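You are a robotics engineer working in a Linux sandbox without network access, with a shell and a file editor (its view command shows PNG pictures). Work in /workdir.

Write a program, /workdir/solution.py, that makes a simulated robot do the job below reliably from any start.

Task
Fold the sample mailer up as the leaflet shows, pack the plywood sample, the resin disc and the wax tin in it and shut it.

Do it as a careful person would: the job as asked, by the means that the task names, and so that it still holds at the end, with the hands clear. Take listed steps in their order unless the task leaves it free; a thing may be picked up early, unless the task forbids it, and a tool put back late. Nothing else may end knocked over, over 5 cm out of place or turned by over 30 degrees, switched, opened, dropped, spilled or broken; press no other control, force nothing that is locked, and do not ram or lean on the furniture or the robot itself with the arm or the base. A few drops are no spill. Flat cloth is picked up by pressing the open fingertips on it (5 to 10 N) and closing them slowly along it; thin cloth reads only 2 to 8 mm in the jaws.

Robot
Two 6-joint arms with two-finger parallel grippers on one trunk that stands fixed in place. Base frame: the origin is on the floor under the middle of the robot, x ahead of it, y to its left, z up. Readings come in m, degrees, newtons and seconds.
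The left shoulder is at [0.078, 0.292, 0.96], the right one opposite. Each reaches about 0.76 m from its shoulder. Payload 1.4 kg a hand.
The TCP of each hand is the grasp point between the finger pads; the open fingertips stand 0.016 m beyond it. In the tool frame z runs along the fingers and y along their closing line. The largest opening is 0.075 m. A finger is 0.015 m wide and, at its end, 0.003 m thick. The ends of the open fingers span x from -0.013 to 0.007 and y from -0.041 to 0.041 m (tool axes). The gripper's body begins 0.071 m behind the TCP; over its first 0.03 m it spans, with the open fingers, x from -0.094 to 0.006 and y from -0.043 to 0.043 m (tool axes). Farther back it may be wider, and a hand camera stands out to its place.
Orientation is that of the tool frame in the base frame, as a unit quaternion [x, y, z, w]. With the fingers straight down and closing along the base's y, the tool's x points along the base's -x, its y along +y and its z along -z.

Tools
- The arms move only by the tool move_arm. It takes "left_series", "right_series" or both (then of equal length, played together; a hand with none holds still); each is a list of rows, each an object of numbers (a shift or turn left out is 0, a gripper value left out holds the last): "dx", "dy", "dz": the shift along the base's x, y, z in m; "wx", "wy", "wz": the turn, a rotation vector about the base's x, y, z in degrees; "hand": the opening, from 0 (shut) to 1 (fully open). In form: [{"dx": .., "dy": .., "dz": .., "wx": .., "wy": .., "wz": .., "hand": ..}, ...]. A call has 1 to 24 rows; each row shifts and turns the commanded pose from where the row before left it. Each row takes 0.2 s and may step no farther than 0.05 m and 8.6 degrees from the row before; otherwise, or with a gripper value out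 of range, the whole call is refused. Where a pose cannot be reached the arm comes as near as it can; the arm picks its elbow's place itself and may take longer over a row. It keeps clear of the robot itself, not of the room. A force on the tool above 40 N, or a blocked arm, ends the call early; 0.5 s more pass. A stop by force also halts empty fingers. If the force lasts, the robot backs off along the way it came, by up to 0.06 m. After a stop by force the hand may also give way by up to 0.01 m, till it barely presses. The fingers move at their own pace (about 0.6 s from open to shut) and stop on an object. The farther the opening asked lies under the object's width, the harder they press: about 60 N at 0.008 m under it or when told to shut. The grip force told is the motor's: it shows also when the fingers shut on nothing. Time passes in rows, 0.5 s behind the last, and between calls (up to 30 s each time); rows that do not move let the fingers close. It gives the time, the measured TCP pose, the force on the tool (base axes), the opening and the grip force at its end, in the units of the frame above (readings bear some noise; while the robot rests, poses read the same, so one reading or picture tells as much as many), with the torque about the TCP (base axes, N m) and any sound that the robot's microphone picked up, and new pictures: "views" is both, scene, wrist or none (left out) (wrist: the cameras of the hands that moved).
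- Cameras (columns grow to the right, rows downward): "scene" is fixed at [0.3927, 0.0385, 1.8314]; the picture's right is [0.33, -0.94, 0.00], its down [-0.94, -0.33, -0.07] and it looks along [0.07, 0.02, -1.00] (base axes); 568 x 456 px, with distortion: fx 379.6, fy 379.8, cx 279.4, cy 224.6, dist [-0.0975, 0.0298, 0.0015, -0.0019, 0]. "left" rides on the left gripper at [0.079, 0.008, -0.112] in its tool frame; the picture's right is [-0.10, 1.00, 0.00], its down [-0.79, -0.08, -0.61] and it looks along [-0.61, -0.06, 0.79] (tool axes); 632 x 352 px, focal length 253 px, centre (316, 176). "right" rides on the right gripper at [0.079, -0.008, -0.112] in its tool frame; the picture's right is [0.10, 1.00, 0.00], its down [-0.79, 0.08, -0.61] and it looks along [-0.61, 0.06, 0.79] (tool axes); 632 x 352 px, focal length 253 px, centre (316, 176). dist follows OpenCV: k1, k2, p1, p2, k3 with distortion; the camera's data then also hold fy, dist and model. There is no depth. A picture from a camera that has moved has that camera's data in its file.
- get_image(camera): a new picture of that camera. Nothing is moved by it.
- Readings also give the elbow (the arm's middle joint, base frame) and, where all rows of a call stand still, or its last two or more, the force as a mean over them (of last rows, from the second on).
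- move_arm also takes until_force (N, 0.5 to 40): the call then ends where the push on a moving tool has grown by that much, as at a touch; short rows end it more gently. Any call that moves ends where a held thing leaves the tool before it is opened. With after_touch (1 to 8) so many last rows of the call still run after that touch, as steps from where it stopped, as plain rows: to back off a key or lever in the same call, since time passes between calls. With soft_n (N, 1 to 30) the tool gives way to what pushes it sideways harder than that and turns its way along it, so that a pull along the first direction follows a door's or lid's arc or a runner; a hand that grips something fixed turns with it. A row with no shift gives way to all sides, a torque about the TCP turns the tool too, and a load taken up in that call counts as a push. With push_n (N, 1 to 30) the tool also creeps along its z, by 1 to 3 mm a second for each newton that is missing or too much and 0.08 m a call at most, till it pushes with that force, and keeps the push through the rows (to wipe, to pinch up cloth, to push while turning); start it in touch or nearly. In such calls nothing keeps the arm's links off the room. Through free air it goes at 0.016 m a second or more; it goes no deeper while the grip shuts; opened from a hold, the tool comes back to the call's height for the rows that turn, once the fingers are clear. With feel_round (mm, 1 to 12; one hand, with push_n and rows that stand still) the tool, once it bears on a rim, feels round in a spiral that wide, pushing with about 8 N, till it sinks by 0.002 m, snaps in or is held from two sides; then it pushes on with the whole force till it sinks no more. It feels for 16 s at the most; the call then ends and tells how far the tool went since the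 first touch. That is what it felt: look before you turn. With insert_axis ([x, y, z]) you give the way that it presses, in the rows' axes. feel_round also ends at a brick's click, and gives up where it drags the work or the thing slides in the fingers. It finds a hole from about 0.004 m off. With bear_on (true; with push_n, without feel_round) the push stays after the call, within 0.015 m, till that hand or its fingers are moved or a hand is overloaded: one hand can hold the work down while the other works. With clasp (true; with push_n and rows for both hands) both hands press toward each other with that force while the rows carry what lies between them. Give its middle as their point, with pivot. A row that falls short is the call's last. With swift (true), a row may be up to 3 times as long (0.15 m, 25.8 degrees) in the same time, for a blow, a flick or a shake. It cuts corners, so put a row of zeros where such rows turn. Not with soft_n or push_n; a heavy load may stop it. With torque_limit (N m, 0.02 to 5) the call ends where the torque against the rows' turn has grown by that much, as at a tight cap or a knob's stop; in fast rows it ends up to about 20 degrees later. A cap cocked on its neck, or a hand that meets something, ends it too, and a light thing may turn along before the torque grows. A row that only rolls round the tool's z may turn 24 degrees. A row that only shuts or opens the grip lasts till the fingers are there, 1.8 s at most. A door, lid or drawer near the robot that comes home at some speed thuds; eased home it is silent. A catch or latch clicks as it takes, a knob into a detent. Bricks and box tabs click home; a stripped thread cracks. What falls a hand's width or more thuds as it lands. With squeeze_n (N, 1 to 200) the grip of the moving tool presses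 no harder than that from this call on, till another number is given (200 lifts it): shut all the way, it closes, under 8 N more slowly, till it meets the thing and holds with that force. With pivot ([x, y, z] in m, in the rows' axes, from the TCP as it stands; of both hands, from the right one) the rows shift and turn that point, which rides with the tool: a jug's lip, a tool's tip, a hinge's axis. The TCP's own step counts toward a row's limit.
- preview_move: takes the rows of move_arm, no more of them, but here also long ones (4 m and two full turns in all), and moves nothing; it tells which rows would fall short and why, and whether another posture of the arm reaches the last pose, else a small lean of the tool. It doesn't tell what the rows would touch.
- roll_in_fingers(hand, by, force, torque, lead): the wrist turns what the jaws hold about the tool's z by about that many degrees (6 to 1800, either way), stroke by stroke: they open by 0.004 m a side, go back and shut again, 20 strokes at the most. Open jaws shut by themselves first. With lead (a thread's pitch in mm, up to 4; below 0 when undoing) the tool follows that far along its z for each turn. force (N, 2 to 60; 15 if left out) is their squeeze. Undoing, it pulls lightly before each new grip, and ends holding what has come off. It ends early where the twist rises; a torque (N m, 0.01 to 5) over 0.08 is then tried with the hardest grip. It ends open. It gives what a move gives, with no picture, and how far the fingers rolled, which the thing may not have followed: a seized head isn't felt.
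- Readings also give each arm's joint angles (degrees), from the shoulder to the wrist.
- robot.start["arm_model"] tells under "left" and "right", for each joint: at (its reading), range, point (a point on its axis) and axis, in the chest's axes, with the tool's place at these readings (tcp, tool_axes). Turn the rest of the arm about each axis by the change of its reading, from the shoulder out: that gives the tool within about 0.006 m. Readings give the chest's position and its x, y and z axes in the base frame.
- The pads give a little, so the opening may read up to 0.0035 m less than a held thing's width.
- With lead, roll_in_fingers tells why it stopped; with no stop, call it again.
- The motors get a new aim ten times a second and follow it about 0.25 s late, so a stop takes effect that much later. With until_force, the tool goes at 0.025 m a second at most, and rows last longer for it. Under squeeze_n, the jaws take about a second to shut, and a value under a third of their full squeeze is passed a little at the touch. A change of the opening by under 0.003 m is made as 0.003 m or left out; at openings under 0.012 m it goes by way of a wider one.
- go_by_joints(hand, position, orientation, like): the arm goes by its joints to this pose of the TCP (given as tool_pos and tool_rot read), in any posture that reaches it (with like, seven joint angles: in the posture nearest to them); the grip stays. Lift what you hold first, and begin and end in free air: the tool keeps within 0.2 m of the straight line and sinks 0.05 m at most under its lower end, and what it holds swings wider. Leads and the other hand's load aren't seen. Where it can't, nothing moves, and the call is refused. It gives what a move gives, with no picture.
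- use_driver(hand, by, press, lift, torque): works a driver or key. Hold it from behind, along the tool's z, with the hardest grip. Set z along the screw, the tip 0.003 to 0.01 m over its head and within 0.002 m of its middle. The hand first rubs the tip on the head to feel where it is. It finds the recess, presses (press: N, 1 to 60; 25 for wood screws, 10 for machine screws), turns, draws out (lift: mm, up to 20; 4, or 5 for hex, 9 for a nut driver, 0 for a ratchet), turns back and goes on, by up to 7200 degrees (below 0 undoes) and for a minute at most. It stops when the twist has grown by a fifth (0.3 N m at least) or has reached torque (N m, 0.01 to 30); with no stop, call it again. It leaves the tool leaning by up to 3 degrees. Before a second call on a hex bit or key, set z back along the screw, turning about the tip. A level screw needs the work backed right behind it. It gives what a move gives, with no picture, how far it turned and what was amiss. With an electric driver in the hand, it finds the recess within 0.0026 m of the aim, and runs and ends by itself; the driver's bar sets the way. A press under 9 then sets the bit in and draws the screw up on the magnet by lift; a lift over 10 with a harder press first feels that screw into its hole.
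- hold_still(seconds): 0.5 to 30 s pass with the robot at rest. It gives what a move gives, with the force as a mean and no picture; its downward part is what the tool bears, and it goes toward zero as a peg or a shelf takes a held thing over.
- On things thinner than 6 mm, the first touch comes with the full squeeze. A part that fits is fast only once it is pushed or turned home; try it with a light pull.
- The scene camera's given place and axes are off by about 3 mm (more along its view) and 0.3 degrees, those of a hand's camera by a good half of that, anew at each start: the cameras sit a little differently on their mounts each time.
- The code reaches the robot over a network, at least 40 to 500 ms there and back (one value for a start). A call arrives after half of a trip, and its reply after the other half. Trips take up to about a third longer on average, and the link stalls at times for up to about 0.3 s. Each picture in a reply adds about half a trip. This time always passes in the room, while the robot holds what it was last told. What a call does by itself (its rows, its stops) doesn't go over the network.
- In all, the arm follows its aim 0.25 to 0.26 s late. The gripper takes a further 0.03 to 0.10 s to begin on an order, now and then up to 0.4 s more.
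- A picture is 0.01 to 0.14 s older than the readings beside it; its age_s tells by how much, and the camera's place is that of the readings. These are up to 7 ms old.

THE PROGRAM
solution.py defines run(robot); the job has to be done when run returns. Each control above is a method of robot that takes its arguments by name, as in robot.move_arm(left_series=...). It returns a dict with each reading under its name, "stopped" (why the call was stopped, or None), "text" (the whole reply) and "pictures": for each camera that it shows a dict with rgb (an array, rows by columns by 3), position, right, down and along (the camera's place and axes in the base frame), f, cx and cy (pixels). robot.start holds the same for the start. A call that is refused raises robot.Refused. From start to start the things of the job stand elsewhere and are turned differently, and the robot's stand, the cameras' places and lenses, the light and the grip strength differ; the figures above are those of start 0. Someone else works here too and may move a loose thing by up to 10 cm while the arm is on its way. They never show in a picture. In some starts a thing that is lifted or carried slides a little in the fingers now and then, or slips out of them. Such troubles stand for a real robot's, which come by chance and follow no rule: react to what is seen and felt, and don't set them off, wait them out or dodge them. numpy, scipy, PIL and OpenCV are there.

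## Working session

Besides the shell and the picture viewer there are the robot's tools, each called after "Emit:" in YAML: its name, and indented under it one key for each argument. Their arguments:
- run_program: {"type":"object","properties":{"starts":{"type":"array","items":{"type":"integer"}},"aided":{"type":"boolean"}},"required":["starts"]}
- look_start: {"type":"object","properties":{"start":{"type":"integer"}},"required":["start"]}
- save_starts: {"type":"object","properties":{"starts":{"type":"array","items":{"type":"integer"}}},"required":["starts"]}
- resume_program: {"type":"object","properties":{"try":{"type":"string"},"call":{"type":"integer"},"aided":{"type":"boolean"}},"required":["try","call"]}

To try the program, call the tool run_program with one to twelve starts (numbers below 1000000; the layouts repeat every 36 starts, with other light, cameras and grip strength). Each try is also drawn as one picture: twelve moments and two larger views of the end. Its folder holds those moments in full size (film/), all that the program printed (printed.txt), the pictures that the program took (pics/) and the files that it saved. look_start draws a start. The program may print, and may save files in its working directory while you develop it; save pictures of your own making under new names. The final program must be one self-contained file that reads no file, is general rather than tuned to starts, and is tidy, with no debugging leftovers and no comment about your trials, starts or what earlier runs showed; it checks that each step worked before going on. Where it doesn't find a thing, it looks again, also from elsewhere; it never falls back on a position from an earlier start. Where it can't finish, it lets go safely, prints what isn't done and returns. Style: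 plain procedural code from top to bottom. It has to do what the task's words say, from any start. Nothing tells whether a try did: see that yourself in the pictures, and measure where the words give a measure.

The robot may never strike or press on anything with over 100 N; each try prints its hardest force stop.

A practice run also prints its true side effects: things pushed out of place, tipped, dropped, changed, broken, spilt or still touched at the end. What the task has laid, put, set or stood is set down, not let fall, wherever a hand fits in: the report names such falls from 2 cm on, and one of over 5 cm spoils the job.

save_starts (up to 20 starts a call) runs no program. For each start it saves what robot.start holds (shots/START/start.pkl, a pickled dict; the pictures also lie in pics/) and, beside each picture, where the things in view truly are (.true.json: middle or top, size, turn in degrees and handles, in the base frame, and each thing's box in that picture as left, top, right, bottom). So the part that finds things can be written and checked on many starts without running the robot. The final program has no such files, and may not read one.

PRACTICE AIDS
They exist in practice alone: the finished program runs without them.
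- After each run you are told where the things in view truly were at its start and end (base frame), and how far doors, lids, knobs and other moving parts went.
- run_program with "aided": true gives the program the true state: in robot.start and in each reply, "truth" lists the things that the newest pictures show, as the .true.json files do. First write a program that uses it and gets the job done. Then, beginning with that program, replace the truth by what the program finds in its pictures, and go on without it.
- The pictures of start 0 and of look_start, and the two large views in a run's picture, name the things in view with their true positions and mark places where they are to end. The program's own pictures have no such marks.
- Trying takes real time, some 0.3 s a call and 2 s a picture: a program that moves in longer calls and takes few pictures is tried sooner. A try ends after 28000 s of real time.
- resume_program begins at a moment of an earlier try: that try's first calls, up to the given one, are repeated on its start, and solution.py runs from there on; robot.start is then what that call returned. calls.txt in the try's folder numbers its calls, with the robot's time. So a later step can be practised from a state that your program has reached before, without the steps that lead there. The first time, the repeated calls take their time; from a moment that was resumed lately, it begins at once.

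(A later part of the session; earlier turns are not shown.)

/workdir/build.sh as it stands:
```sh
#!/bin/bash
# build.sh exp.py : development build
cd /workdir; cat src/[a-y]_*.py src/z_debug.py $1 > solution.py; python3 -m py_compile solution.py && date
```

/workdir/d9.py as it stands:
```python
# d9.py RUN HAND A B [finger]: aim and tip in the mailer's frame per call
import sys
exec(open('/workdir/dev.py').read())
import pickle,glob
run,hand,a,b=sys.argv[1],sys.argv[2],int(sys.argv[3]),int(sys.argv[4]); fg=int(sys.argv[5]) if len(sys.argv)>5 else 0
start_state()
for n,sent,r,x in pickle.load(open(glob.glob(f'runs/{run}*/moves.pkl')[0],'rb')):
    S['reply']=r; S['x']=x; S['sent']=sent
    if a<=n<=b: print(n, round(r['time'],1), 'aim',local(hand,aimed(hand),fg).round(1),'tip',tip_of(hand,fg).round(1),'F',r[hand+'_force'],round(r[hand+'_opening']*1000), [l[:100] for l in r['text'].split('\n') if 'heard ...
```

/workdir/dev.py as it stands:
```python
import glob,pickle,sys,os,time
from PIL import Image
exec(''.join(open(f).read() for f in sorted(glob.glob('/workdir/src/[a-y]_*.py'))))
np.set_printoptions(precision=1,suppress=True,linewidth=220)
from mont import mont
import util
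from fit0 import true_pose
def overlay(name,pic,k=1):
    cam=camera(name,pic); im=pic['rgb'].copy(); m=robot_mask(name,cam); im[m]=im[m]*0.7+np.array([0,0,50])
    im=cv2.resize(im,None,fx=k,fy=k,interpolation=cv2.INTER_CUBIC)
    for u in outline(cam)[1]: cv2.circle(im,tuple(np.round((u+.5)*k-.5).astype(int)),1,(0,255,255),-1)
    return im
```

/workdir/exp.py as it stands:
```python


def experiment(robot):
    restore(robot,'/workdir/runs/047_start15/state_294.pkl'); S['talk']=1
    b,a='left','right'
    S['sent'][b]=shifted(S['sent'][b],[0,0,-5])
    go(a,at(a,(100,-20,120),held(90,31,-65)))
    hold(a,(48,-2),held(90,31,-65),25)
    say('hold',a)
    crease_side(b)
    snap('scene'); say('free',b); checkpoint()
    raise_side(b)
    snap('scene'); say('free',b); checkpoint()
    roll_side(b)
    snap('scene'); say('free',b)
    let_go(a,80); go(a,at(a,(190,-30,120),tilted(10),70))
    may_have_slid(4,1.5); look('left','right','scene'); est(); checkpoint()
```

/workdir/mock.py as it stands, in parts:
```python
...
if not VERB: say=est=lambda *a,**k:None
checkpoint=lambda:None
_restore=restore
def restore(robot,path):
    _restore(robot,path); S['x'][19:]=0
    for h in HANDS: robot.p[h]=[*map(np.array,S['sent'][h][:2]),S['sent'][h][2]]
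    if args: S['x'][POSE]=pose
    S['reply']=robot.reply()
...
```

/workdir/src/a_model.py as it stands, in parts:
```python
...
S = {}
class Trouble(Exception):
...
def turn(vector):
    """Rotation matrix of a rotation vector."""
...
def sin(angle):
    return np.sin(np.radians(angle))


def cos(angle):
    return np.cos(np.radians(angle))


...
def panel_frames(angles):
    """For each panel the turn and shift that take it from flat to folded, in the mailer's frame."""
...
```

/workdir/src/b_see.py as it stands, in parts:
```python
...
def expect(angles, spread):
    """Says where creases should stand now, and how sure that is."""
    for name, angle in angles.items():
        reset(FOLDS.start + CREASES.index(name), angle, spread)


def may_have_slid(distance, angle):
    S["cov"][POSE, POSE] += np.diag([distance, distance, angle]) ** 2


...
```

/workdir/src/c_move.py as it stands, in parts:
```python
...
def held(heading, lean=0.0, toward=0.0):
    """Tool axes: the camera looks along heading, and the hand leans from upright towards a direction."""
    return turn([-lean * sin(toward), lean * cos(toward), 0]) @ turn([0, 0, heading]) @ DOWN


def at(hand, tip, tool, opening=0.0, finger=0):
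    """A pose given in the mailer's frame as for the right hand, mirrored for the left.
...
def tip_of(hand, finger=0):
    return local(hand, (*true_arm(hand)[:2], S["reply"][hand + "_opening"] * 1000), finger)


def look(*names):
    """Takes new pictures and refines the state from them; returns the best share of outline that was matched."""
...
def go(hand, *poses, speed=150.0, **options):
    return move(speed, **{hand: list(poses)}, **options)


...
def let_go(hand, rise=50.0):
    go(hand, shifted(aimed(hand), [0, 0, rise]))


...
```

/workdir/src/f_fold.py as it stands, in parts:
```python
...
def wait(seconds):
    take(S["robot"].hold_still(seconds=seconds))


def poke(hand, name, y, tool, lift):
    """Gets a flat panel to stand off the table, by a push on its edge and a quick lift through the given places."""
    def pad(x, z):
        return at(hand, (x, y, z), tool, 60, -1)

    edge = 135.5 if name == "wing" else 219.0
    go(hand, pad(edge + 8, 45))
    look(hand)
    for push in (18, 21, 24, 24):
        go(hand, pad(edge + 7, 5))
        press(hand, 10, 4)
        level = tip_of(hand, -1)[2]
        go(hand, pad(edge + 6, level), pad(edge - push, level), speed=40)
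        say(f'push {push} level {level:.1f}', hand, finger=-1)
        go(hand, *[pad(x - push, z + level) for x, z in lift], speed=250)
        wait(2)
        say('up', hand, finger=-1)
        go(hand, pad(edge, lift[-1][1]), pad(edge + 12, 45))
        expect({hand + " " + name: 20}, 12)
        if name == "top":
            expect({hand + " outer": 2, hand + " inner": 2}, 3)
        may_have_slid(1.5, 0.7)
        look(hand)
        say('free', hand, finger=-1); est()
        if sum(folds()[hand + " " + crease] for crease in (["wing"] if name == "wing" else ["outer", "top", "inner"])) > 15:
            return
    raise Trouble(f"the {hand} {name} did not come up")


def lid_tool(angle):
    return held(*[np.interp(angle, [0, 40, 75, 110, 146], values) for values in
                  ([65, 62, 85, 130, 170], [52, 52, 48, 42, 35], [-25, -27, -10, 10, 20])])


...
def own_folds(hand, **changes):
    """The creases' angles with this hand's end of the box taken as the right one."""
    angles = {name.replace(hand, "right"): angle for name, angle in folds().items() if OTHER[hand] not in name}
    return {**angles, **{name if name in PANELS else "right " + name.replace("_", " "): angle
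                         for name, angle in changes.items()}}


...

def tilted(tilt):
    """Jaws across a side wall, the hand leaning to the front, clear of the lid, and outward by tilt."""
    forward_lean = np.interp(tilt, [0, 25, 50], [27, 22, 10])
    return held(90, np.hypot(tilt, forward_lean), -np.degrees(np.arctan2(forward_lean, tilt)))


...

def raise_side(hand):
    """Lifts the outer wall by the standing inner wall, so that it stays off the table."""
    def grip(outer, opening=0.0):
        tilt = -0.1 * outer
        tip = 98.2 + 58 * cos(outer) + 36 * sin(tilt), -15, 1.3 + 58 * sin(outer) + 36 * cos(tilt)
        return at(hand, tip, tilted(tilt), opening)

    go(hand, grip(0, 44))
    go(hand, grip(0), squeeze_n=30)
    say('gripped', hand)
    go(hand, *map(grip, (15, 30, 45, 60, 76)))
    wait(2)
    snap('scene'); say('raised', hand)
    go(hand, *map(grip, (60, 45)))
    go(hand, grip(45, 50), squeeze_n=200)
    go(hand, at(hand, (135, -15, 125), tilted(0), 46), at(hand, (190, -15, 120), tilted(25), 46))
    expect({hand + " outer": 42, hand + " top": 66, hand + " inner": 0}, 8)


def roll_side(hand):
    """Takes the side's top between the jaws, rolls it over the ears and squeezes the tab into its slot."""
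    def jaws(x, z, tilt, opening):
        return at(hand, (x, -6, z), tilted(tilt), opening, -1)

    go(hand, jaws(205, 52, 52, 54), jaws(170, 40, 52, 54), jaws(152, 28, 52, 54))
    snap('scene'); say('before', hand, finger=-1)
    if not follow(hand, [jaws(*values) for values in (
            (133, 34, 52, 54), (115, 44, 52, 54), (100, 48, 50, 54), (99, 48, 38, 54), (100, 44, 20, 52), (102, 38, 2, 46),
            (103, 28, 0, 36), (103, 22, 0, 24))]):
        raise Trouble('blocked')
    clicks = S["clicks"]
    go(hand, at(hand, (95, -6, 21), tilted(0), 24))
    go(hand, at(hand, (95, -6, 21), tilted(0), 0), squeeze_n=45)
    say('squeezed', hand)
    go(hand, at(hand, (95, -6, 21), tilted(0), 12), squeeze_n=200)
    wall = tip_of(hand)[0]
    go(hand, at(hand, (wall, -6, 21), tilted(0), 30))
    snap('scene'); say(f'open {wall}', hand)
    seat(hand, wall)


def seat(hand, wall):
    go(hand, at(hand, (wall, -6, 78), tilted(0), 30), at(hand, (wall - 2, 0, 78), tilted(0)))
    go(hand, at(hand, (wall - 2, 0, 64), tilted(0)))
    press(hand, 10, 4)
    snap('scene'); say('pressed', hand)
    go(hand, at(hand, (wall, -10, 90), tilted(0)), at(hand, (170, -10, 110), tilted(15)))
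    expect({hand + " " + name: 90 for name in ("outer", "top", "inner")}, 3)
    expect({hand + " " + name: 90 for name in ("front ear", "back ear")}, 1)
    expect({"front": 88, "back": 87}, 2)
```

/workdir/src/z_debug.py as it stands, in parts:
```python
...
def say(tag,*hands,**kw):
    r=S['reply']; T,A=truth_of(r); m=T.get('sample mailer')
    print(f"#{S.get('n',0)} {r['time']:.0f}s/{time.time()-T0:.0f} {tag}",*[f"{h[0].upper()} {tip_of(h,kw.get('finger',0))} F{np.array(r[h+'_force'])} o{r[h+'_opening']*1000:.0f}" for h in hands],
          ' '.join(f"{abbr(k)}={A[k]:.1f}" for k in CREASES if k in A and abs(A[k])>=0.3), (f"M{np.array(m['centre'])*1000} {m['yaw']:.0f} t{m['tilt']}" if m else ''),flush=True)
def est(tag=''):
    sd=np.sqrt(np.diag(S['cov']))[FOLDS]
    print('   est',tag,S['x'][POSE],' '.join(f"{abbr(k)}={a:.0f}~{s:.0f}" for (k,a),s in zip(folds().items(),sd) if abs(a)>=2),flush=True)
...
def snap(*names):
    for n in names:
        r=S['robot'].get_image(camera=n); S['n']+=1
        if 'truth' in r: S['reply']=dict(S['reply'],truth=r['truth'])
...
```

```bash
cd /workdir && python3 - <<'EOF'
s=open('/workdir/src/f_fold.py').read()
a=s.index("def tilted(tilt):"); b=s.index("def raise_side")
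s=s[:a]+'''def tilted(tilt, lean=30):
    """Jaws across a side wall, the hand tilted outward, and leaning to the front to keep clear of the lid."""
    return turn([0, tilt, 0]) @ held(90, lean, -90)


def crease_side(hand):
    """Stands a side's inner wall up by a push on its edge, and bends it far back, so that it stays square."""
    def pad(x, z, tilt):
        return at(hand, (x, -20, z), tilted(tilt, 26), 70, -1)

    go(hand, pad(227, 45, 6))
    look(hand)
    go(hand, pad(226, 5, 6))
    press(hand, 10, 4)
    level = tip_of(hand, -1)[2]
    go(hand, pad(225, level, 6), pad(201, level, 6), speed=40)
    say(f'level {level:.1f}', hand, finger=-1)
    go(hand, pad(194, 30 + level, 6), pad(180, 62 + level, 6), pad(163, 77 + level, 8), speed=250)
    snap('scene'); say('up', hand, finger=-1)
    go(hand, pad(155, 56, 18), pad(146, 46, 28), pad(129, 41, 32), pad(113, 31, 35), pad(107, 20, 35))
    wait(3)
    snap('scene'); say('over', hand, finger=-1)
    go(hand, pad(125, 36, 35), pad(150, 48, 28), pad(180, 45, 10))
    expect({hand + " top": 88, hand + " inner": 5, hand + " outer": 2}, 6)


'''+s[b:]
s=s.replace("58 * cos(outer) + 36 * sin(tilt), -15,","58 * cos(outer) + 36 * sin(tilt), -14,")
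s=s.replace("        return at(hand, (x, -6, z), tilted(tilt), opening, -1)","        return at(hand, (x, -8 - tilt / 6, z), tilted(tilt, 31 - tilt / 7), opening, -1)")
s=s.replace("(95, -6, 21)","(95, -7, 21)").replace("(wall, -6,","(wall, -7,")
s=s.replace("(wall - 2, 0,","(wall - 2, -7,")
open('/workdir/src/f_fold.py','w').write(s)
s=open('/workdir/mock.py').read()
s=s.replace("checkpoint=lambda:None","""checkpoint=lambda:None
_press=press
def press(hand,*a,**k):
    if tip_of(hand)[2]<30: _press(hand,*a,**k)""")
open('/workdir/mock.py','w').write(s)
EOF
./build.sh exp.py; python3 mock.py -p | grep -v "inner/" ;  python3 mock.py 325 0 -90 | tail -20; python3 mock.py 412 0 -90 | tail
```

```text
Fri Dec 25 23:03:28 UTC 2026
  WARN ['crease_side:777', 'press:518'] {'l left outer/finger': 2, 'l left top/finger': 2}
mock ok, sim time 54
  WARN ['experiment:908'] {'r chest cam': 30}
  WARN ['experiment:911', 'crease_side:774'] {'l chest cam': 30}
  WARN ['experiment:911', 'crease_side:776'] {'l chest cam': 30}
  WARN ['experiment:911', 'crease_side:781'] {'l chest cam': 30}
  WARN ['experiment:911', 'crease_side:783'] {'l chest cam': 30}
  WARN ['experiment:911', 'crease_side:786'] {'l chest cam': 30}
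  WARN ['experiment:913', 'raise_side:797'] {'l chest cam': 30}
  WARN ['experiment:913', 'raise_side:798'] {'l chest cam': 30}
  WARN ['experiment:913', 'raise_side:800'] {'l chest cam': 30}
  WARN ['experiment:913', 'raise_side:803'] {'l chest cam': 30}
  WARN ['experiment:913', 'raise_side:804'] {'l chest cam': 30}
  WARN ['experiment:913', 'raise_side:805'] {'l chest cam': 30}
  WARN ['experiment:915', 'roll_side:814'] {'l chest cam': 31}
  WARN ['experiment:917'] {'r chest cam': 16}
mock ok, sim time 55
mock ok, sim time 54
```

Emit:
resume_program:
  try: "047_start15"
  call: 294
  aided: true

```text
start 15: the program crashed; ended at 431 s after 67 calls; force stops 0; side effects: sample box is still touched; sample box left front ear is still touched; picture: runs/049_start15/film.png
truly, at the start (base frame, m): sample mailer middle [0.393, 0.075, 0.741], turned -89.0 degrees; plywood sample middle [0.452, -0.227, 0.749], turned -45.0 degrees; sample mailer inside top [0.397, 0.075, 0.743], turned -89.0 degrees; resin disc middle [0.531, -0.104, 0.748], turned 92.0 degrees; wax tin middle [0.273, 0.337, 0.749], turned 83.0 degrees; sample mailer right front ear middle [0.32, -0.041, 0.741], turned to -0.0 degrees (shut 90.0, open 0.0); sample mailer left front ear middle [0.318, 0.189, 0.741], turned to -0.0 degrees (shut 90.0, open 0.0); sample mailer left outer wall middle [0.392, 0.202, 0.741], turned to -0.0 degrees (shut 90.0, open 0.0); sample mailer right outer wall middle [0.394, -0.053, 0.741], turned to -0.0 degrees (shut 90.0, open 0.0); sample mailer right wall top middle [0.395, -0.085, 0.741], turned to -0.0 degrees (shut 90.0, open 0.0); sample mailer left wall top middle [0.392, 0.235, 0.741], turned to -0.0 degrees (shut 90.0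, open 0.0); sample mailer right inner wall middle [0.395, -0.116, 0.741], turned to -0.0 degrees (shut 90.0, open 0.0); sample mailer front wall middle [0.318, 0.074, 0.741], turned to 0.0 degrees (shut 90.0, open 0.0); sample mailer left inner wall middle [0.391, 0.266, 0.741], turned to -0.0 degrees (shut 90.0, open 0.0); sample mailer left back ear middle [0.466, 0.191, 0.741], turned to 0.0 degrees (shut 90.0, open 0.0); sample mailer back wall middle [0.469, 0.076, 0.741], turned to -0.0 degrees (shut 90.0, open 0.0)
truly, at the end (base frame, m): sample mailer middle [0.407, 0.09, 0.741], turned -91.0 degrees; plywood sample middle [0.452, -0.227, 0.749], turned -45.0 degrees; sample mailer inside top [0.411, 0.09, 0.743], turned -91.0 degrees; resin disc middle [0.531, -0.104, 0.748], turned 92.0 degrees; wax tin middle [0.273, 0.337, 0.749], turned 83.0 degrees; sample mailer left front ear middle [0.381, 0.192, 0.769], turned to 72.1 degrees (shut 90.0, open 0.0); sample mailer right inner wall middle [0.406, -0.001, 0.771], turned to 84.7 degrees (shut 90.0, open 0.0); sample mailer right front ear middle [0.378, -0.005, 0.769], turned to 89.4 degrees (shut 90.0, open 0.0); sample mailer right outer wall middle [0.405, -0.009, 0.771], turned to 89.5 degrees (shut 90.0, open 0.0); sample mailer left back ear middle [0.436, 0.187, 0.77], turned to 82.9 degrees (shut 90.0, open 0.0); sample mailer right back ear middle [0.433, -0.006, 0.77], turned to 89.4 degrees (shut 90.0, open 0.0); sample mailer right wall top middle [0.405, -0.005, 0.799], turned to 94.6 degrees (shut 90.0, open 0.0); sample mailer left outer wall middle [0.409, 0.218, 0.742], turned to 0.1 degrees (shut 90.0, open 0.0); sample mailer front wall middle [0.36, 0.091, 0.77], turned to 88.5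 degrees (shut 90.0, open 0.0); sample mailer back wall middle [0.454, 0.089, 0.771], turned to 88.3 degrees (shut 90.0, open 0.0); sample mailer left lid wing middle [0.451, 0.195, 0.844], turned to 24.0 degrees (shut 90.0, open 0.0)
truly, parts that move: sample mailer right front ear turns from 90 (shut) to 0 (open) degrees: -0 at the start, -0 to 89.4 on the way, 89.4 at the end; sample mailer left front ear turns from 90 (shut) to 0 (open) degrees: -0 at the start, -0 to 97.6 on the way, 72.1 at the end; sample mailer left outer wall turns from 90 (shut) to 0 (open) degrees: -0 at the start, -0 to 0.4 on the way, 0.1 at the end; sample mailer right outer wall turns from 90 (shut) to 0 (open) degrees: -0 at the start, -0 to 89.5 on the way, 89.5 at the end; sample mailer right wall top turns from 90 (shut) to 0 (open) degrees: -0 at the start, -0 to 94.6 on the way, 94.6 at the end; sample mailer left wall top turns from 90 (shut) to 0 (open) degrees: -0 at the start, -0 to 3.1 on the way, 3.1 at the end; sample mailer right inner wall turns from 90 (shut) to 0 (open) degrees: -0 at the start, -0 to 84.8 on the way, 84.7 at the end; sample mailer front wall turns from 90 (shut) to 0 (open) degrees: 0 at the start, 0 to 88.5 on the way, 88.5 at the end
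82.9 LW=31.4 RFE=89.4 RBE=89.4 RO=89.5 RT=94.6 RI=84.7 M[405.  88. 741.] -91 t0
#331 403s/83 miss [0.1 1.9 1.1] lead [ 0.8 -2.1  0.8] L [ 80.8 -16.4  67.6] F[ 3.5  1.4 -2.5] o54 front=88.4 back=88.3 LFE=97.6 LBE=82.9 LW=31.4 RFE=89.4 RBE=89.4 RO=89.5 RT=94.6 RI=84.7 M[405.  88. 741.] -91 t0
#333 405s/87 miss [ 0.3 -0.2 -0.3] lead [ 0.8 -0.6  1.8] L [ 77.9 -14.6  64.9] F[-2.9  0.8 -1. ] o54 front=88.4 back=88.3 LFE=93.6 LBE=82.9 LW=31.4 RFE=89.4 RBE=89.4 RO=89.5 RT=94.6 RI=84.7 M[405.  88. 741.] -91 t0
#335 406s/91 miss [ 1.8 -0.1 -1. ] lead [ 1.1 -0.8  1.5] L [ 75.6 -13.2  53.9] F[ 0.2 -0.5 -3. ] o51 front=88.5 back=88.3 LFE=87.8 LBE=82.9 LW=31.4 RFE=89.4 RBE=89.4 RO=89.5 RT=94.6 RI=84.7 M[406.  88. 741.] -91 t0
#337 408s/95 miss [-1.  -0.9 -0. ] lead [ 2.6 -0.8  0.8] L [79.8 -7.3 38.9] F[-3.3  1.7  1.2] o46 front=88.5 back=88.3 LFE=87.7 LBE=82.9 LW=31.4 RFE=89.4 RBE=89.4 RO=89.5 RT=94.6 RI=84.7 M[406.  88. 741.] -91 t0
#339 410s/99 miss [-1.3  0.4 -0.9] lead [ 1.7 -1.5  0.7] L [84.7 -6.6 29. ] F[1.3 1.5 1.9] o36 front=88.5 back=88.3 LFE=87.7 LBE=82.9 LT=3.1 RFE=89.4 RBE=89.4 RO=89.5 RT=94.6 RI=84.7 M[406.  88. 741.] -91 t0
#341 411s/102 miss [ 2.1 -0.3  1.2] lead [ 0.6 -1.2 -0. ] L [ 91.3 -10.2  20.8] F[-0.5  0.3  1.5] o24 front=88.5 back=88.2 LFE=87.7 LBE=82.9 LT=3.1 RFE=89.4 RBE=89.4 RO=89.5 RT=94.6 RI=84.7 M[406.  88. 741.] -91 t0
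#343 414s/108 squeezed L [ 96.  -10.1  19.2] F[-3.1  1.5 -0.6] o2 front=88.5 back=88.2 LFE=90.3 LBE=82.9 LT=3.1 RFE=89.4 RBE=89.4 RO=89.5 RT=94.6 RI=84.7 M[406.  89. 741.] -91 t0
#346 416s/115 open 96.93874624521906 L [98.2 -9.7 20. ] F[ 0.8 -0.6 -1.5] o30 front=88.5 back=88.2 LFE=87.7 LBE=82.9 LT=3.1 RFE=89.4 RBE=89.4 RO=89.5 RT=94.6 RI=84.7 M[406.  89. 741.] -91 t0
Traceback (most recent call last):
  File "solution.py", line 888, in run
    try: experiment(robot)
         ~~~~~~~~~~^^^^^^^
  File "solution.py", line 915, in experiment
    roll_side(b)
    ~~~~~~~~~^^^
  File "solution.py", line 828, in roll_side
    seat(hand, wall)
    ~~~~^^^^^^^^^^^^
  File "solution.py", line 834, in seat
    press(hand, 10, 4)
    ~~~~~^^^^^^^^^^^^^
  File "solution.py", line 520, in press
    raise Trouble(f"the {hand} hand finds nothing firm to press on")
<run_path>.Trouble: the left hand finds nothing firm to press on
```

```bash
cd /workdir && head -6 runs/049_start15/printed.txt | cut -c1-200;  python3 d9.py 049 left 301 316 -1; for r in 028 029 030 031 032 033 039; do echo $r; grep -h -A3 "push" runs/${r}_start*/printed.txt | cut -c1-170 | head -12; done
```

```text
#301 369s/12 hold R [49.1 -1.8  5.1] F[ -9.5 -10.5  25.5] o0 front=88.3 back=88.1 lid=-0.7 LW=23.9 RFE=89.4 RBE=89.4 RO=89.5 RT=94.5 RI=84.8 M[403.  86. 741.] -91 t0
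#307 375s/24 level 3.2 L [216.4 -20.4   4.5] F[-2.8  8.8  0.6] o70 front=88.3 back=86.6 LFE=87.6 LO=0.4 RFE=89.4 RBE=89.3 RO=89.5 RT=94.5 RI=84.7 M[404.  86. 741.] -91 t0
#309 376s/28 up L [166.6 -21.2  78.8] F[ 1.7  0.6 -1.7] o70 front=88.3 back=87.9 LFE=87.6 LBE=83.0 LW=31.5 RFE=89.4 RBE=89.4 RO=89.5 RT=94.5 RI=84.7 M[404.  86. 741.] -91 t0
#312 382s/38 over L [106.8 -21.5  19.9] F[0.2 0.  1.4] o70 front=88.4 back=88.1 LFE=87.6 LBE=82.9 LW=31.5 RFE=89.4 RBE=89.4 RO=89.5 RT=94.5 RI=84.7 M[404.  87. 741.] -91 t0
#314 385s/43 free L [146.6 -21.8  50.3] F[-3.4  0.9  0.4] o70 front=88.4 back=88.2 LFE=87.6 LT=3.1 LI=-0.7 RFE=89.4 RBE=89.4 RO=89.5 RT=94.5 RI=84.7 M[404.  87. 741.] -91 t0
   checkpoint 314
301 369.0 aim [228.6 -40.6 109.2] tip [230.6 -38.9 109.6] F [0.3, -0.8, -1.6] 70 []
302 370.3 aim [227. -20.  45.] tip [228.6 -19.7  46.3] F [-1.7, 0.2, 1.8] 70 []
304 371.7 aim [226. -20.   5.] tip [226.7 -20.    4.8] F [-0.7, -0.2, 2.2] 70 []
305 372.6 aim [226.  -20.    3.1] tip [226.6 -21.    3.3] F [-3.6, -0.1, 9.7] 70 []
306 373.5 aim [226.  -20.    2.1] tip [226.6 -21.1   3.2] F [-3.3, -0.1, 11.5] 70 []
307 375.2 aim [201.  -20.    3.2] tip [216.4 -20.4   4.5] F [-2.8, 8.8, 0.6] 70 []
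308 376.5 aim [163.  -20.   80.2] tip [166.6 -21.2  78.8] F [1.7, 0.6, -1.7] 70 []
310 378.9 aim [107. -20.  20.] tip [106.9 -21.3  19.9] F [-0.2, 0.4, 2.8] 70 []
311 382.5 aim [107. -20.  20.] tip [106.8 -21.5  19.9] F [0.2, 0.0, 1.4] 70 []
313 384.8 aim [180. -20.  45.] tip [181.  -21.9  44. ] F [-3.4, 0.9, 0.4] 70 []
315 386.3 aim [178.2 -14.   37.3] tip [179.5 -15.6  36.9] F [-1.4, -1.0, 3.0] 44 []
316 388.7 aim [156.2 -14.   37.3] tip [157.5 -15.   37. ] F [0.6, -0.1, 0.6] 0 []
028
#11 14s/21 push 19 level 2.9 L [217.1   0.1   4.4] F[-0.6  8.5  3.9] o60 LT=0.3 LI=1.8 M[393.  75. 741.] -89 t0
#13 17s/26 up L [184.6  -0.1  61.2] F[ 0.2  2.  -0.1] o60 LT=43.4 LI=20.2 M[393.  75. 741.] -89 t0
#15 19s/29 free L [231.5  -1.2  45.1] F[-4.  -0.1  1.8] o60 LT=18.2 LI=5.6 M[393.  75. 741.] -89 t0
   est  [393.2  74.7 -88.5] LT=23~3
--
#26 35s/53 push 19 level 2.0 R [215.8  -1.6   3.7] F[-1.5 -7.   0.8] o60 RI=1.3 M[393.  75. 741.] -89 t0
#28 39s/59 up R [187.5  -0.8  61.9] F[-1.9 -3.2  1.5] o60 RO=3.1 RT=37.3 RI=19.3 M[393.  75. 741.] -89 t0
#30 40s/63 free R [234.1  -1.1  44.3] F[ 5.7  2.5 -1.4] o60 RO=0.3 RT=14.5 RI=5.1 M[393.  75. 741.] -89 t0
   est  [393.8  75.7 -87.9] LT=23~3 RT=19~3
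029
#11 14s/24 push 19 level 3.0 L [216.7   0.4   4.6] F[0.5 8.  3. ] o60 LI=1.3 M[393.  75. 741.] -89 t0
#13 18s/32 up L [185.1   0.1  62.1] F[2.4 1.9 1.1] o60 LO=1.1 LT=42.8 LI=18.7 M[393.  75. 741.] -89 t0
#15 19s/36 free L [232.3  -1.7  50.7] F[-2.6  0.2  1.2] o60 LO=0.6 LT=18.5 LI=4.9 M[393.  75. 741.] -89 t0
   est  [393.5  74.9 -88.4] LT=24~3
--
#26 36s/63 push 19 level 2.3 R [217.7  -0.6   4.2] F[-2.3 -9.5  5. ] o60 LO=0.6 LT=18.5 RT=0.5 RI=1.4 M[393.  75. 741.] -89 t0
#29 41s/72 up R [168.7   0.1  62.7] F[ 0.1 -6.  13.1] o60 LO=0.6 LT=18.5 RT=15.3 RI=66.9 M[393.  75. 741.] -89 t0
#31 42s/77 free R [232.8   1.2  47.8] F[ 1.4  1.2 -0.3] o60 LO=0.6 LT=18.5 RT=17.5 RI=33.2 M[393.  75. 741.] -89 t0
   est  [394.2  75.8 -88. ] LT=24~3 RT=49~2
030
031
#10 13s/24 push 18 level 2.7 L [129.1 166.6   3.6] F[-4.2  4.4  1. ] o60  M[393.  75. 742.] -89 t0
#12 16s/31 up L [105.4 165.4  38. ] F[-0.2  0.6 -1.2] o60 LW=14.3 M[393.  75. 742.] -89 t0
#14 18s/35 free L [148.5 165.4  43.5] F[-3.3  0.6 -0.6] o60 LW=14.3 M[393.  75. 742.] -89 t0
   est  [393.4  75.2 -89. ] LW=13~1
#17 23s/44 push 21 level 2.5 L [127.9 167.4   3.1] F[-4.   6.1  3.3] o60 LW=14.5 M[393.  75. 742.] -89 t0
#19 27s/51 up L [106.3 167.5  36.5] F[ 1.2  1.1 -1.6] o60 LW=60.6 M[393.  75. 742.] -89 t0
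#21 28s/56 free L [147.1 166.5  42.2] F[ 1.4 -0.5 -1.2] o60 LW=31.2 M[393.  75. 742.] -89 t0
   est  [393.8  75.3 -89.1] LW=31~1
032
033
039
#215 280s/94 push 18 level 2.2 R [216.6 -21.4   2.6] F[-2.9 -7.8  4.9] o60 front=81.4 back=79.2 LFE=87.6 LBE=83.0 LW=26.7 RFE=92.7 RBE=87.4 RT=0.9 RI=0.9 M[397.  89. 741.
#217 284s/103 up R [186.9 -22.3  64.3] F[ 0.9 -2.4 -0.7] o60 front=81.4 back=79.2 LFE=87.6 LBE=83.0 RFE=92.7 RBE=87.4 RO=13.8 RT=31.0 RI=16.3 M[397.  89. 741.] -90 t0
#219 285s/106 free R [231.4 -21.1  46. ] F[-1.3 -0.5  2.2] o60 front=81.4 back=79.1 lid=1.4 LFE=87.6 LBE=83.0 LW=26.7 RFE=92.7 RT=11.5 RI=3.2 M[397.  89. 741.] -90 t0
   est  [396.1  91.2 -89.4] front=82~4 back=78~1 lid=4~2 LFE=92~8 LBE=93~8 LW=28~1 RFE=94~8 RBE=94~8 RT=15~3 RI=2~3
```

```bash
cd /workdir
python3 - <<'EOF'
s=open('/workdir/src/f_fold.py').read()
a=s.index("def poke("); b=s.index("def lid_tool")
s=s[:a]+'''def poke(hand, name, y, tool, lift, enough):
    """Gets a flat panel to stand off the table, by a push on its edge and a quick lift through the given places."""
    def pad(x, z):
        return at(hand, (x, y, z), tool, 60, -1)

    edge = 135.5 if name == "wing" else 219.0
    go(hand, pad(edge + 8, 45))
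    look(hand)
    for push in (18, 20, 22, 24):
        go(hand, pad(edge + 7, 5))
        press(hand, 10, 4)
        level = tip_of(hand, -1)[2]
        go(hand, pad(edge + 6, level), pad(edge - 4, level), pad(edge - push, level - 1.2), speed=40)
        say(f'push {push} level {level:.1f}', hand, finger=-1)
        go(hand, *[pad(x - push, z + level) for x, z in lift], speed=250)
        wait(2)
        say('up', hand, finger=-1)
        go(hand, pad(edge, lift[-1][1]), pad(edge + 12, 45))
        expect({hand + " " + name: 16}, 12)
        if name == "top":
            expect({hand + " outer": 2, hand + " inner": 2}, 3)
        may_have_slid(1.5, 0.7)
        look(hand)
        say('free', hand, finger=-1); est()
        if free_edge(hand, "wing" if name == "wing" else "inner", edge)[2] > enough:
            return
    raise Trouble(f"the {hand} {name} did not come up")


def free_edge(hand, panel, x):
    """Where the point of a panel is now that lay at this x when flat."""
    r, shift = panel_frames(own_folds(hand))["right " + panel]
    return r @ [x, 160 if panel == "wing" else 0, 0] + shift


'''+s[b:]
a=s.index("def crease_side"); b=s.index("def raise_side")
s=s[:a]+'''def crease_side(hand):
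    """Stands a side's inner wall up by a push on its edge, and bends it far back, so that it stays square."""
    def pad(x, z, tilt):
        return at(hand, (x, -20, z), tilted(tilt, 26), 70, -1)

    poke(hand, "top", -20, tilted(6, 26), [(210, 30), (197, 62)], 9)
    x, _, z = free_edge(hand, "inner", 219)
    z = max(6, z - 8)
    go(hand, pad(x + 12, z, 20), pad(x - 3, z, 20))
    go(hand, pad(194, max(z, 26), 20), pad(181, 46, 20), pad(163, 56, 22))
    snap('scene'); say('up', hand, finger=-1)
    go(hand, pad(147, 47, 28), pad(129, 41, 32), pad(113, 31, 35), pad(107, 20, 35))
    wait(3)
    snap('scene'); say('over', hand, finger=-1)
    go(hand, pad(125, 36, 35), pad(150, 48, 28), pad(180, 45, 10))
    expect({hand + " top": 88, hand + " inner": 5, hand + " outer": 2}, 6)


'''+s[b:]
open('/workdir/src/f_fold.py','w').write(s)
EOF
./build.sh exp.py; python3 mock.py -p | grep -v "inner/"
```

```text
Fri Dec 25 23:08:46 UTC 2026
mock ok, sim time 59
```

Emit:
resume_program:
  try: "047_start15"
  call: 294
  aided: true

```text
start 15: the program crashed; ended at 412 s after 44 calls; force stops 0; side effects: sample box is still touched; sample box left side is still touched; sample box left roll is still touched; sample box left inner is still touched; sample box front is still touched; picture: runs/050_start15/film.png
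truly, at the start (base frame, m): sample mailer middle [0.393, 0.075, 0.741], turned -89.0 degrees; plywood sample middle [0.452, -0.227, 0.749], turned -45.0 degrees; sample mailer inside top [0.397, 0.075, 0.743], turned -89.0 degrees; resin disc middle [0.531, -0.104, 0.748], turned 92.0 degrees; wax tin middle [0.273, 0.337, 0.749], turned 83.0 degrees; sample mailer right front ear middle [0.32, -0.041, 0.741], turned to -0.0 degrees (shut 90.0, open 0.0); sample mailer left front ear middle [0.318, 0.189, 0.741], turned to -0.0 degrees (shut 90.0, open 0.0); sample mailer left outer wall middle [0.392, 0.202, 0.741], turned to -0.0 degrees (shut 90.0, open 0.0); sample mailer right outer wall middle [0.394, -0.053, 0.741], turned to -0.0 degrees (shut 90.0, open 0.0); sample mailer right wall top middle [0.395, -0.085, 0.741], turned to -0.0 degrees (shut 90.0, open 0.0); sample mailer left wall top middle [0.392, 0.235, 0.741], turned to -0.0 degrees (shut 90.0, open 0.0); sample mailer right inner wall middle [0.395, -0.116, 0.741], turned to -0.0 degrees (shut 90.0, open 0.0); sample mailer front wall middle [0.318, 0.074, 0.741], turned to 0.0 degrees (shut 90.0, open 0.0); sample mailer left inner wall middle [0.391, 0.266, 0.741], turned to -0.0 degrees (shut 90.0, open 0.0); sample mailer left back ear middle [0.466, 0.191, 0.741], turned to 0.0 degrees (shut 90.0, open 0.0); sample mailer back wall middle [0.469, 0.076, 0.741], turned to -0.0 degrees (shut 90.0, open 0.0)
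truly, at the end (base frame, m): sample mailer middle [0.418, 0.068, 0.741], turned -92.0 degrees; plywood sample middle [0.452, -0.227, 0.749], turned -45.0 degrees; resin disc middle [0.531, -0.104, 0.748], turned 92.0 degrees; wax tin middle [0.273, 0.337, 0.749], turned 83.0 degrees; sample mailer left inner wall middle [0.42, 0.137, 0.819], turned to 0.8 degrees (shut 90.0, open 0.0); sample mailer left wall top middle [0.421, 0.163, 0.802], turned to 54.7 degrees (shut 90.0, open 0.0); sample mailer right inner wall middle [0.416, -0.024, 0.771], turned to 85.7 degrees (shut 90.0, open 0.0); sample mailer right front ear middle [0.388, -0.026, 0.77], turned to 89.4 degrees (shut 90.0, open 0.0); sample mailer right outer wall middle [0.415, -0.031, 0.771], turned to 89.5 degrees (shut 90.0, open 0.0); sample mailer front wall middle [0.371, 0.069, 0.77], turned to 88.1 degrees (shut 90.0, open 0.0); sample mailer left front ear middle [0.393, 0.163, 0.77], turned to 90.1 degrees (shut 90.0, open 0.0); sample mailer right wall top middle [0.415, -0.027, 0.799], turned to 93.6 degrees (shut 90.0, open 0.0); sample mailer right back ear middle [0.444, -0.028, 0.77], turned to 89.3 degrees (shut 90.0, open 0.0); sample mailer left outer wall middle [0.421, 0.166, 0.771], turned to 90.4 degrees (shut 90.0, open 0.0); sample mailer back wall middle [0.466, 0.066, 0.771], turned to 86.3 degrees (shut 90.0, open 0.0); sample mailer left back ear middle [0.449, 0.162, 0.77], turned to 90.2 degrees (shut 90.0, open 0.0)
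truly, parts that move: sample mailer right front ear turns from 90 (shut) to 0 (open) degrees: -0 at the start, -0 to 89.4 on the way, 89.4 at the end; sample mailer left front ear turns from 90 (shut) to 0 (open) degrees: -0 at the start, -0 to 99.2 on the way, 90.1 at the end; sample mailer left outer wall turns from 90 (shut) to 0 (open) degrees: -0 at the start, -0 to 90.4 on the way, 90.4 at the end; sample mailer right outer wall turns from 90 (shut) to 0 (open) degrees: -0 at the start, -0 to 89.5 on the way, 89.5 at the end; sample mailer right wall top turns from 90 (shut) to 0 (open) degrees: -0 at the start, -0 to 94.6 on the way, 93.6 at the end; sample mailer left wall top turns from 90 (shut) to 0 (open) degrees: -0 at the start, -0 to 107.3 on the way, 54.7 at the end; sample mailer right inner wall turns from 90 (shut) to 0 (open) degrees: -0 at the start, -0 to 85.8 on the way, 85.7 at the end; sample mailer front wall turns from 90 (shut) to 0 (open) degrees: 0 at the start, 0 to 88.4 on the way, 88.1 at the end
3  19.4] F[-1.1  2.5  4.2] o70 front=88.4 back=88.3 LFE=99.2 LBE=99.2 LI=11.1 RFE=89.4 RBE=89.4 RO=89.5 RT=94.5 RI=84.7 M[404.  87. 741.] -91 t0
#319 391s/60 free L [146.6 -22.   51.3] F[ 2.3  0.1 -1.4] o70 front=88.4 back=88.3 LFE=87.7 LT=89.2 LI=4.2 RFE=89.4 RBE=89.4 RO=89.5 RT=94.5 RI=84.7 M[404.  87. 741.] -91 t0
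   checkpoint 319
#321 395s/68 gripped L [155.1 -15.9  37.9] F[-1.7  0.6  0.7] o2 front=88.4 back=88.3 LFE=87.7 LT=87.2 LI=3.2 RFE=89.4 RBE=89.4 RO=89.5 RT=94.6 RI=84.7 M[405.  87. 741.] -91 t0
#324 400s/80 raised L [114.  -15.9  93.6] F[ 0.4  2.8 -3.9] o2 front=88.4 LFE=87.7 LW=60.3 LO=64.2 LT=35.5 LI=-1.1 RFE=89.4 RBE=89.3 RO=89.5 RT=94.6 RI=84.7 M[405.  89. 743.] -91 t1
#328 404s/90 free L [190.6 -16.8 120.9] F[-4.1 -1.3 -1.2] o46 front=88.4 back=88.0 lid=-0.6 LW=32.4 LT=61.3 LI=1.6 RFE=89.4 RBE=89.4 RO=89.5 RT=94.6 RI=84.7 M[407.  89. 741.] -91 t0
   checkpoint 328
#330 406s/96 before L [156.1 -17.3  27.4] F[-1.6  6.5  3.6] o54 front=88.4 LFE=87.7 LBE=83.1 LO=27.1 LT=99.2 LI=5.1 RFE=89.4 RBE=89.4 RO=89.5 RT=94.6 RI=84.7 M[407.  90. 741.] -91 t0
#332 407s/99 miss [ -5.8 -15.8   9. ] lead [0. 0. 0.] L [133.2 -10.6  45.5] F[-1.7 14.2  4.5] o54 front=88.4 LFE=87.6 LBE=83.1 LO=23.8 LT=107.3 LI=5.7 RFE=89.4 RBE=89.4 RO=89.5 RT=94.6 RI=84.6 M[410.  87. 741.] -92 t0
#334 409s/103 miss [-11.7 -15.2  11. ] lead [ -4.6 -12.6   7.2] L [115.6  -3.8  52.9] F[ 2.  16.6  0.8] o55 front=88.4 LFE=87.5 LBE=83.0 LO=30.9 LT=105.8 LI=6.0 RFE=89.4 RBE=89.3 RO=89.5 RT=94.5 RI=84.8 M[415.  77. 741.] -92 t0
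#336 410s/107 miss [-13.1  -8.8   3.2] lead [-14.  -24.7  10. ] L [93.9 -1.6 64.3] F[-2.3 23.8 15.7] o54 front=88.1 LFE=87.5 LBE=82.9 LO=46.9 LT=93.2 LI=4.3 RFE=89.4 RBE=89.3 RO=89.5 RT=93.5 RI=85.8 M[419.  68. 741.] -92 t0
#338 412s/111 miss [  4.2  21.4 -15.3] lead [-24.5 -28.   10. ] L [ 56.7 -17.2  80.3] F[3.9 5.  4.2] o54 front=88.1 back=86.3 LFE=90.1 LO=90.4 LT=54.7 LI=0.8 RFE=89.4 RBE=89.3 RO=89.5 RT=93.6 RI=85.7 M[418.  68. 741.] -92 t0
Traceback (most recent call last):
  File "solution.py", line 891, in run
    try: experiment(robot)
         ~~~~~~~~~~^^^^^^^
  File "solution.py", line 918, in experiment
    roll_side(b)
    ~~~~~~~~~^^^
  File "solution.py", line 822, in roll_side
    raise Trouble('blocked')
<run_path>.Trouble: blocked
```

```bash
cd /workdir
python3 - <<'EOF'
s=open('/workdir/src/f_fold.py').read()
s=s.replace("go(hand, jaws(205, 52, 52, 54), jaws(170, 40, 52, 54), jaws(152, 28, 52, 54))","go(hand, jaws(215, 50, 52, 54), jaws(176, 18, 52, 54), jaws(150, 15, 52, 54))")
s=s.replace("(133, 34, 52, 54), (115, 44, 52, 54)","(134, 28, 52, 54), (115, 43, 52, 54)")
open('/workdir/src/f_fold.py','w').write(s)
EOF
cat > exp.py <<'EOF'


def experiment(robot):
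    restore(robot,'/workdir/runs/050_start15/state_319.pkl'); S['talk']=1
    b,a='left','right'; T=held(90,45,-75)
    go(b,at(b,(180,-20,110),tilted(10),70),at(b,(135,0,115),T))
    go(b,*[at(b,(87+40*cos(k),48-40*sin(k)+6,115),T) for k in (40,20,0,-20,-40,-55)])
    wait(2); snap('scene'); say('wing back',b)
    go(b,at(b,(135,0,115),T),at(b,(165,-14,110),tilted(0),44))
    snap('scene'); say('wing free',b)
    raise_side(b)
    snap('scene'); say('free',b); checkpoint()
    roll_side(b)
    snap('scene'); say('free',b)
    let_go(a,80); go(a,at(a,(190,-20,120),tilted(10,24),70))
    may_have_slid(4,1.5); look('left','right','scene'); est(); checkpoint()
EOF
./build.sh exp.py; python3 mock.py -p | grep -v "inner/"
```

```text
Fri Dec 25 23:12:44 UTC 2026
  WARN ['experiment:911'] {'l left wing/finger': -1}
  WARN ['experiment:913'] {'l left wing/finger': 1}
mock ok, sim time 41
```

Emit:
resume_program:
  try: "050_start15"
  call: 319
  aided: true

```text
start 15: the program crashed; ended at 428 s after 33 calls; force stops 0; side effects: sample box is still touched; sample box left side is still touched; sample box left inner is still touched; sample box front is still touched; picture: runs/051_start15/film.png
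truly, at the start (base frame, m): sample mailer middle [0.393, 0.075, 0.741], turned -89.0 degrees; plywood sample middle [0.452, -0.227, 0.749], turned -45.0 degrees; sample mailer inside top [0.397, 0.075, 0.743], turned -89.0 degrees; resin disc middle [0.531, -0.104, 0.748], turned 92.0 degrees; wax tin middle [0.273, 0.337, 0.749], turned 83.0 degrees; sample mailer right front ear middle [0.32, -0.041, 0.741], turned to -0.0 degrees (shut 90.0, open 0.0); sample mailer left front ear middle [0.318, 0.189, 0.741], turned to -0.0 degrees (shut 90.0, open 0.0); sample mailer left outer wall middle [0.392, 0.202, 0.741], turned to -0.0 degrees (shut 90.0, open 0.0); sample mailer right outer wall middle [0.394, -0.053, 0.741], turned to -0.0 degrees (shut 90.0, open 0.0); sample mailer right wall top middle [0.395, -0.085, 0.741], turned to -0.0 degrees (shut 90.0, open 0.0); sample mailer left wall top middle [0.392, 0.235, 0.741], turned to -0.0 degrees (shut 90.0, open 0.0); sample mailer right inner wall middle [0.395, -0.116, 0.741], turned to -0.0 degrees (shut 90.0, open 0.0); sample mailer front wall middle [0.318, 0.074, 0.741], turned to 0.0 degrees (shut 90.0, open 0.0); sample mailer left inner wall middle [0.391, 0.266, 0.741], turned to -0.0 degrees (shut 90.0, open 0.0); sample mailer left back ear middle [0.466, 0.191, 0.741], turned to 0.0 degrees (shut 90.0, open 0.0); sample mailer back wall middle [0.469, 0.076, 0.741], turned to -0.0 degrees (shut 90.0, open 0.0)
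truly, at the end (base frame, m): sample mailer middle [0.413, 0.09, 0.741], turned -94.0 degrees; plywood sample middle [0.452, -0.227, 0.749], turned -45.0 degrees; sample mailer inside top [0.417, 0.09, 0.743], turned -94.0 degrees; resin disc middle [0.531, -0.104, 0.748], turned 92.0 degrees; wax tin middle [0.273, 0.337, 0.749], turned 83.0 degrees; sample mailer left front ear middle [0.393, 0.187, 0.769], turned to 89.3 degrees (shut 90.0, open 0.0); sample mailer left inner wall middle [0.419, 0.173, 0.772], turned to 67.6 degrees (shut 90.0, open 0.0); sample mailer left outer wall middle [0.421, 0.189, 0.771], turned to 89.0 degrees (shut 90.0, open 0.0); sample mailer left wall top middle [0.42, 0.186, 0.799], turned to 94.1 degrees (shut 90.0, open 0.0); sample mailer right inner wall middle [0.406, -0.001, 0.771], turned to 84.5 degrees (shut 90.0, open 0.0); sample mailer right front ear middle [0.379, -0.003, 0.769], turned to 89.4 degrees (shut 90.0, open 0.0); sample mailer right outer wall middle [0.406, -0.008, 0.771], turned to 89.5 degrees (shut 90.0, open 0.0); sample mailer left back ear middle [0.447, 0.183, 0.77], turned to 89.3 degrees (shut 90.0, open 0.0); sample mailer right back ear middle [0.433, -0.007, 0.77], turned to 89.4 degrees (shut 90.0, open 0.0); sample mailer right wall top middle [0.406, -0.005, 0.799], turned to 94.8 degrees (shut 90.0, open 0.0); sample mailer front wall middle [0.366, 0.094, 0.77], turned to 88.4 degrees (shut 90.0, open 0.0)
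truly, parts that move: sample mailer right front ear turns from 90 (shut) to 0 (open) degrees: -0 at the start, -0 to 89.4 on the way, 89.4 at the end; sample mailer left front ear turns from 90 (shut) to 0 (open) degrees: -0 at the start, -0 to 99.2 on the way, 89.3 at the end; sample mailer left outer wall turns from 90 (shut) to 0 (open) degrees: -0 at the start, -0 to 90.4 on the way, 89 at the end; sample mailer right outer wall turns from 90 (shut) to 0 (open) degrees: -0 at the start, -0 to 89.5 on the way, 89.5 at the end; sample mailer right wall top turns from 90 (shut) to 0 (open) degrees: -0 at the start, -0 to 94.8 on the way, 94.8 at the end; sample mailer left wall top turns from 90 (shut) to 0 (open) degrees: -0 at the start, -0 to 107 on the way, 94.1 at the end; sample mailer right inner wall turns from 90 (shut) to 0 (open) degrees: -0 at the start, -0 to 84.8 on the way, 84.5 at the end; sample mailer front wall turns from 90 (shut) to 0 (open) degrees: 0 at the start, 0 to 88.5 on the way, 88.4 at the end
 LO=53.4 LT=107.0 LI=3.9 RFE=89.4 RBE=89.4 RO=89.5 RT=94.8 RI=84.5 M[412.  90. 741.] -94 t0
#338 417s/108 miss [ 0.8 -1.8  1.7] lead [0. 0. 0.] L [119.1 -17.6  47.6] F[ 2.2  2.8 -3.1] o54 front=88.4 LFE=87.7 LBE=83.9 LO=48.8 LT=101.2 LI=4.7 RFE=89.4 RBE=89.4 RO=89.5 RT=94.8 RI=84.5 M[412.  90. 741.] -94 t0
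#340 419s/113 miss [ 0.9 -3.6  2.9] lead [ 0.7 -1.4  1.4] L [102.2 -17.6  61.2] F[ 4.6  4.  -5.1] o54 front=88.5 LFE=87.7 LBE=87.3 LO=72.7 LT=79.1 LI=3.9 RFE=89.4 RBE=89.4 RO=89.5 RT=94.8 RI=84.5 M[412.  90. 741.] -94 t0
#342 420s/116 miss [-1.  -4.5  1.5] lead [ 1.4 -4.3  3.7] L [ 87.6 -15.2  66.8] F[ 2.4  5.9 -3.4] o54 front=88.5 LFE=90.6 LBE=90.4 LO=90.4 LT=78.6 LI=3.8 RFE=89.4 RBE=89.4 RO=89.5 RT=94.8 RI=84.5 M[413.  90. 741.] -94 t0
#344 421s/120 miss [ 0.3 -3.7  0.9] lead [ 0.6 -7.9  4.9] L [ 82.  -14.6  63.3] F[-2.8  5.9  1.8] o54 front=88.5 LFE=90.6 LBE=90.4 LO=90.4 LT=78.6 LI=3.8 RFE=89.4 RBE=89.4 RO=89.5 RT=94.8 RI=84.5 M[413.  90. 741.] -94 t0
#346 423s/125 miss [ 2.2 -0.9 -2.3] lead [  0.9 -10.8   5.6] L [ 77.  -13.6  55. ] F[-4.6  6.   2. ] o51 front=88.5 LFE=90.5 LBE=90.2 LO=90.4 LT=90.9 LI=4.3 RFE=89.4 RBE=89.4 RO=89.5 RT=94.8 RI=84.5 M[413.  90. 741.] -94 t0
#348 424s/130 miss [ 2.1  2.7 -3.5] lead [  2.6 -11.5   3.8] L [ 76.7 -10.6  42.3] F[-4.7  4.6  2.7] o46 front=88.5 LFE=90.0 LBE=90.0 LO=90.4 LT=100.0 LI=20.9 RFE=89.4 RBE=89.4 RO=89.5 RT=94.8 RI=84.5 M[413.  90. 741.] -94 t0
#350 426s/135 miss [-3.3  3.7 -1.4] lead [ 4.3 -9.4  1. ] L [81.7 -4.7 29.4] F[1.5 0.4 1.6] o36 front=88.5 LFE=90.0 LBE=90.0 LO=90.4 LT=99.7 LI=44.0 RFE=89.4 RBE=89.4 RO=89.5 RT=94.8 RI=84.5 M[413.  90. 741.] -94 t0
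   !! 351 ['stopped in row 1 (left hand): the held thing left the tool; the commanded pose is now the measured one']
#352 428s/141 miss [-4.9  1.8 -2.1] lead [ 1.7 -6.4 -0.1] L [89.5 -2.9 24.2] F[-0.9  1.6  1.2] o24 front=88.4 LFE=89.3 LBE=89.3 LO=89.0 LT=94.1 LI=67.6 RFE=89.4 RBE=89.4 RO=89.5 RT=94.8 RI=84.5 M[413.  90. 741.] -94 t0
Traceback (most recent call last):
  File "solution.py", line 891, in run
    try: experiment(robot)
         ~~~~~~~~~~^^^^^^^
  File "solution.py", line 917, in experiment
    roll_side(b)
    ~~~~~~~~~^^^
  File "solution.py", line 822, in roll_side
    raise Trouble('blocked')
<run_path>.Trouble: blocked
```

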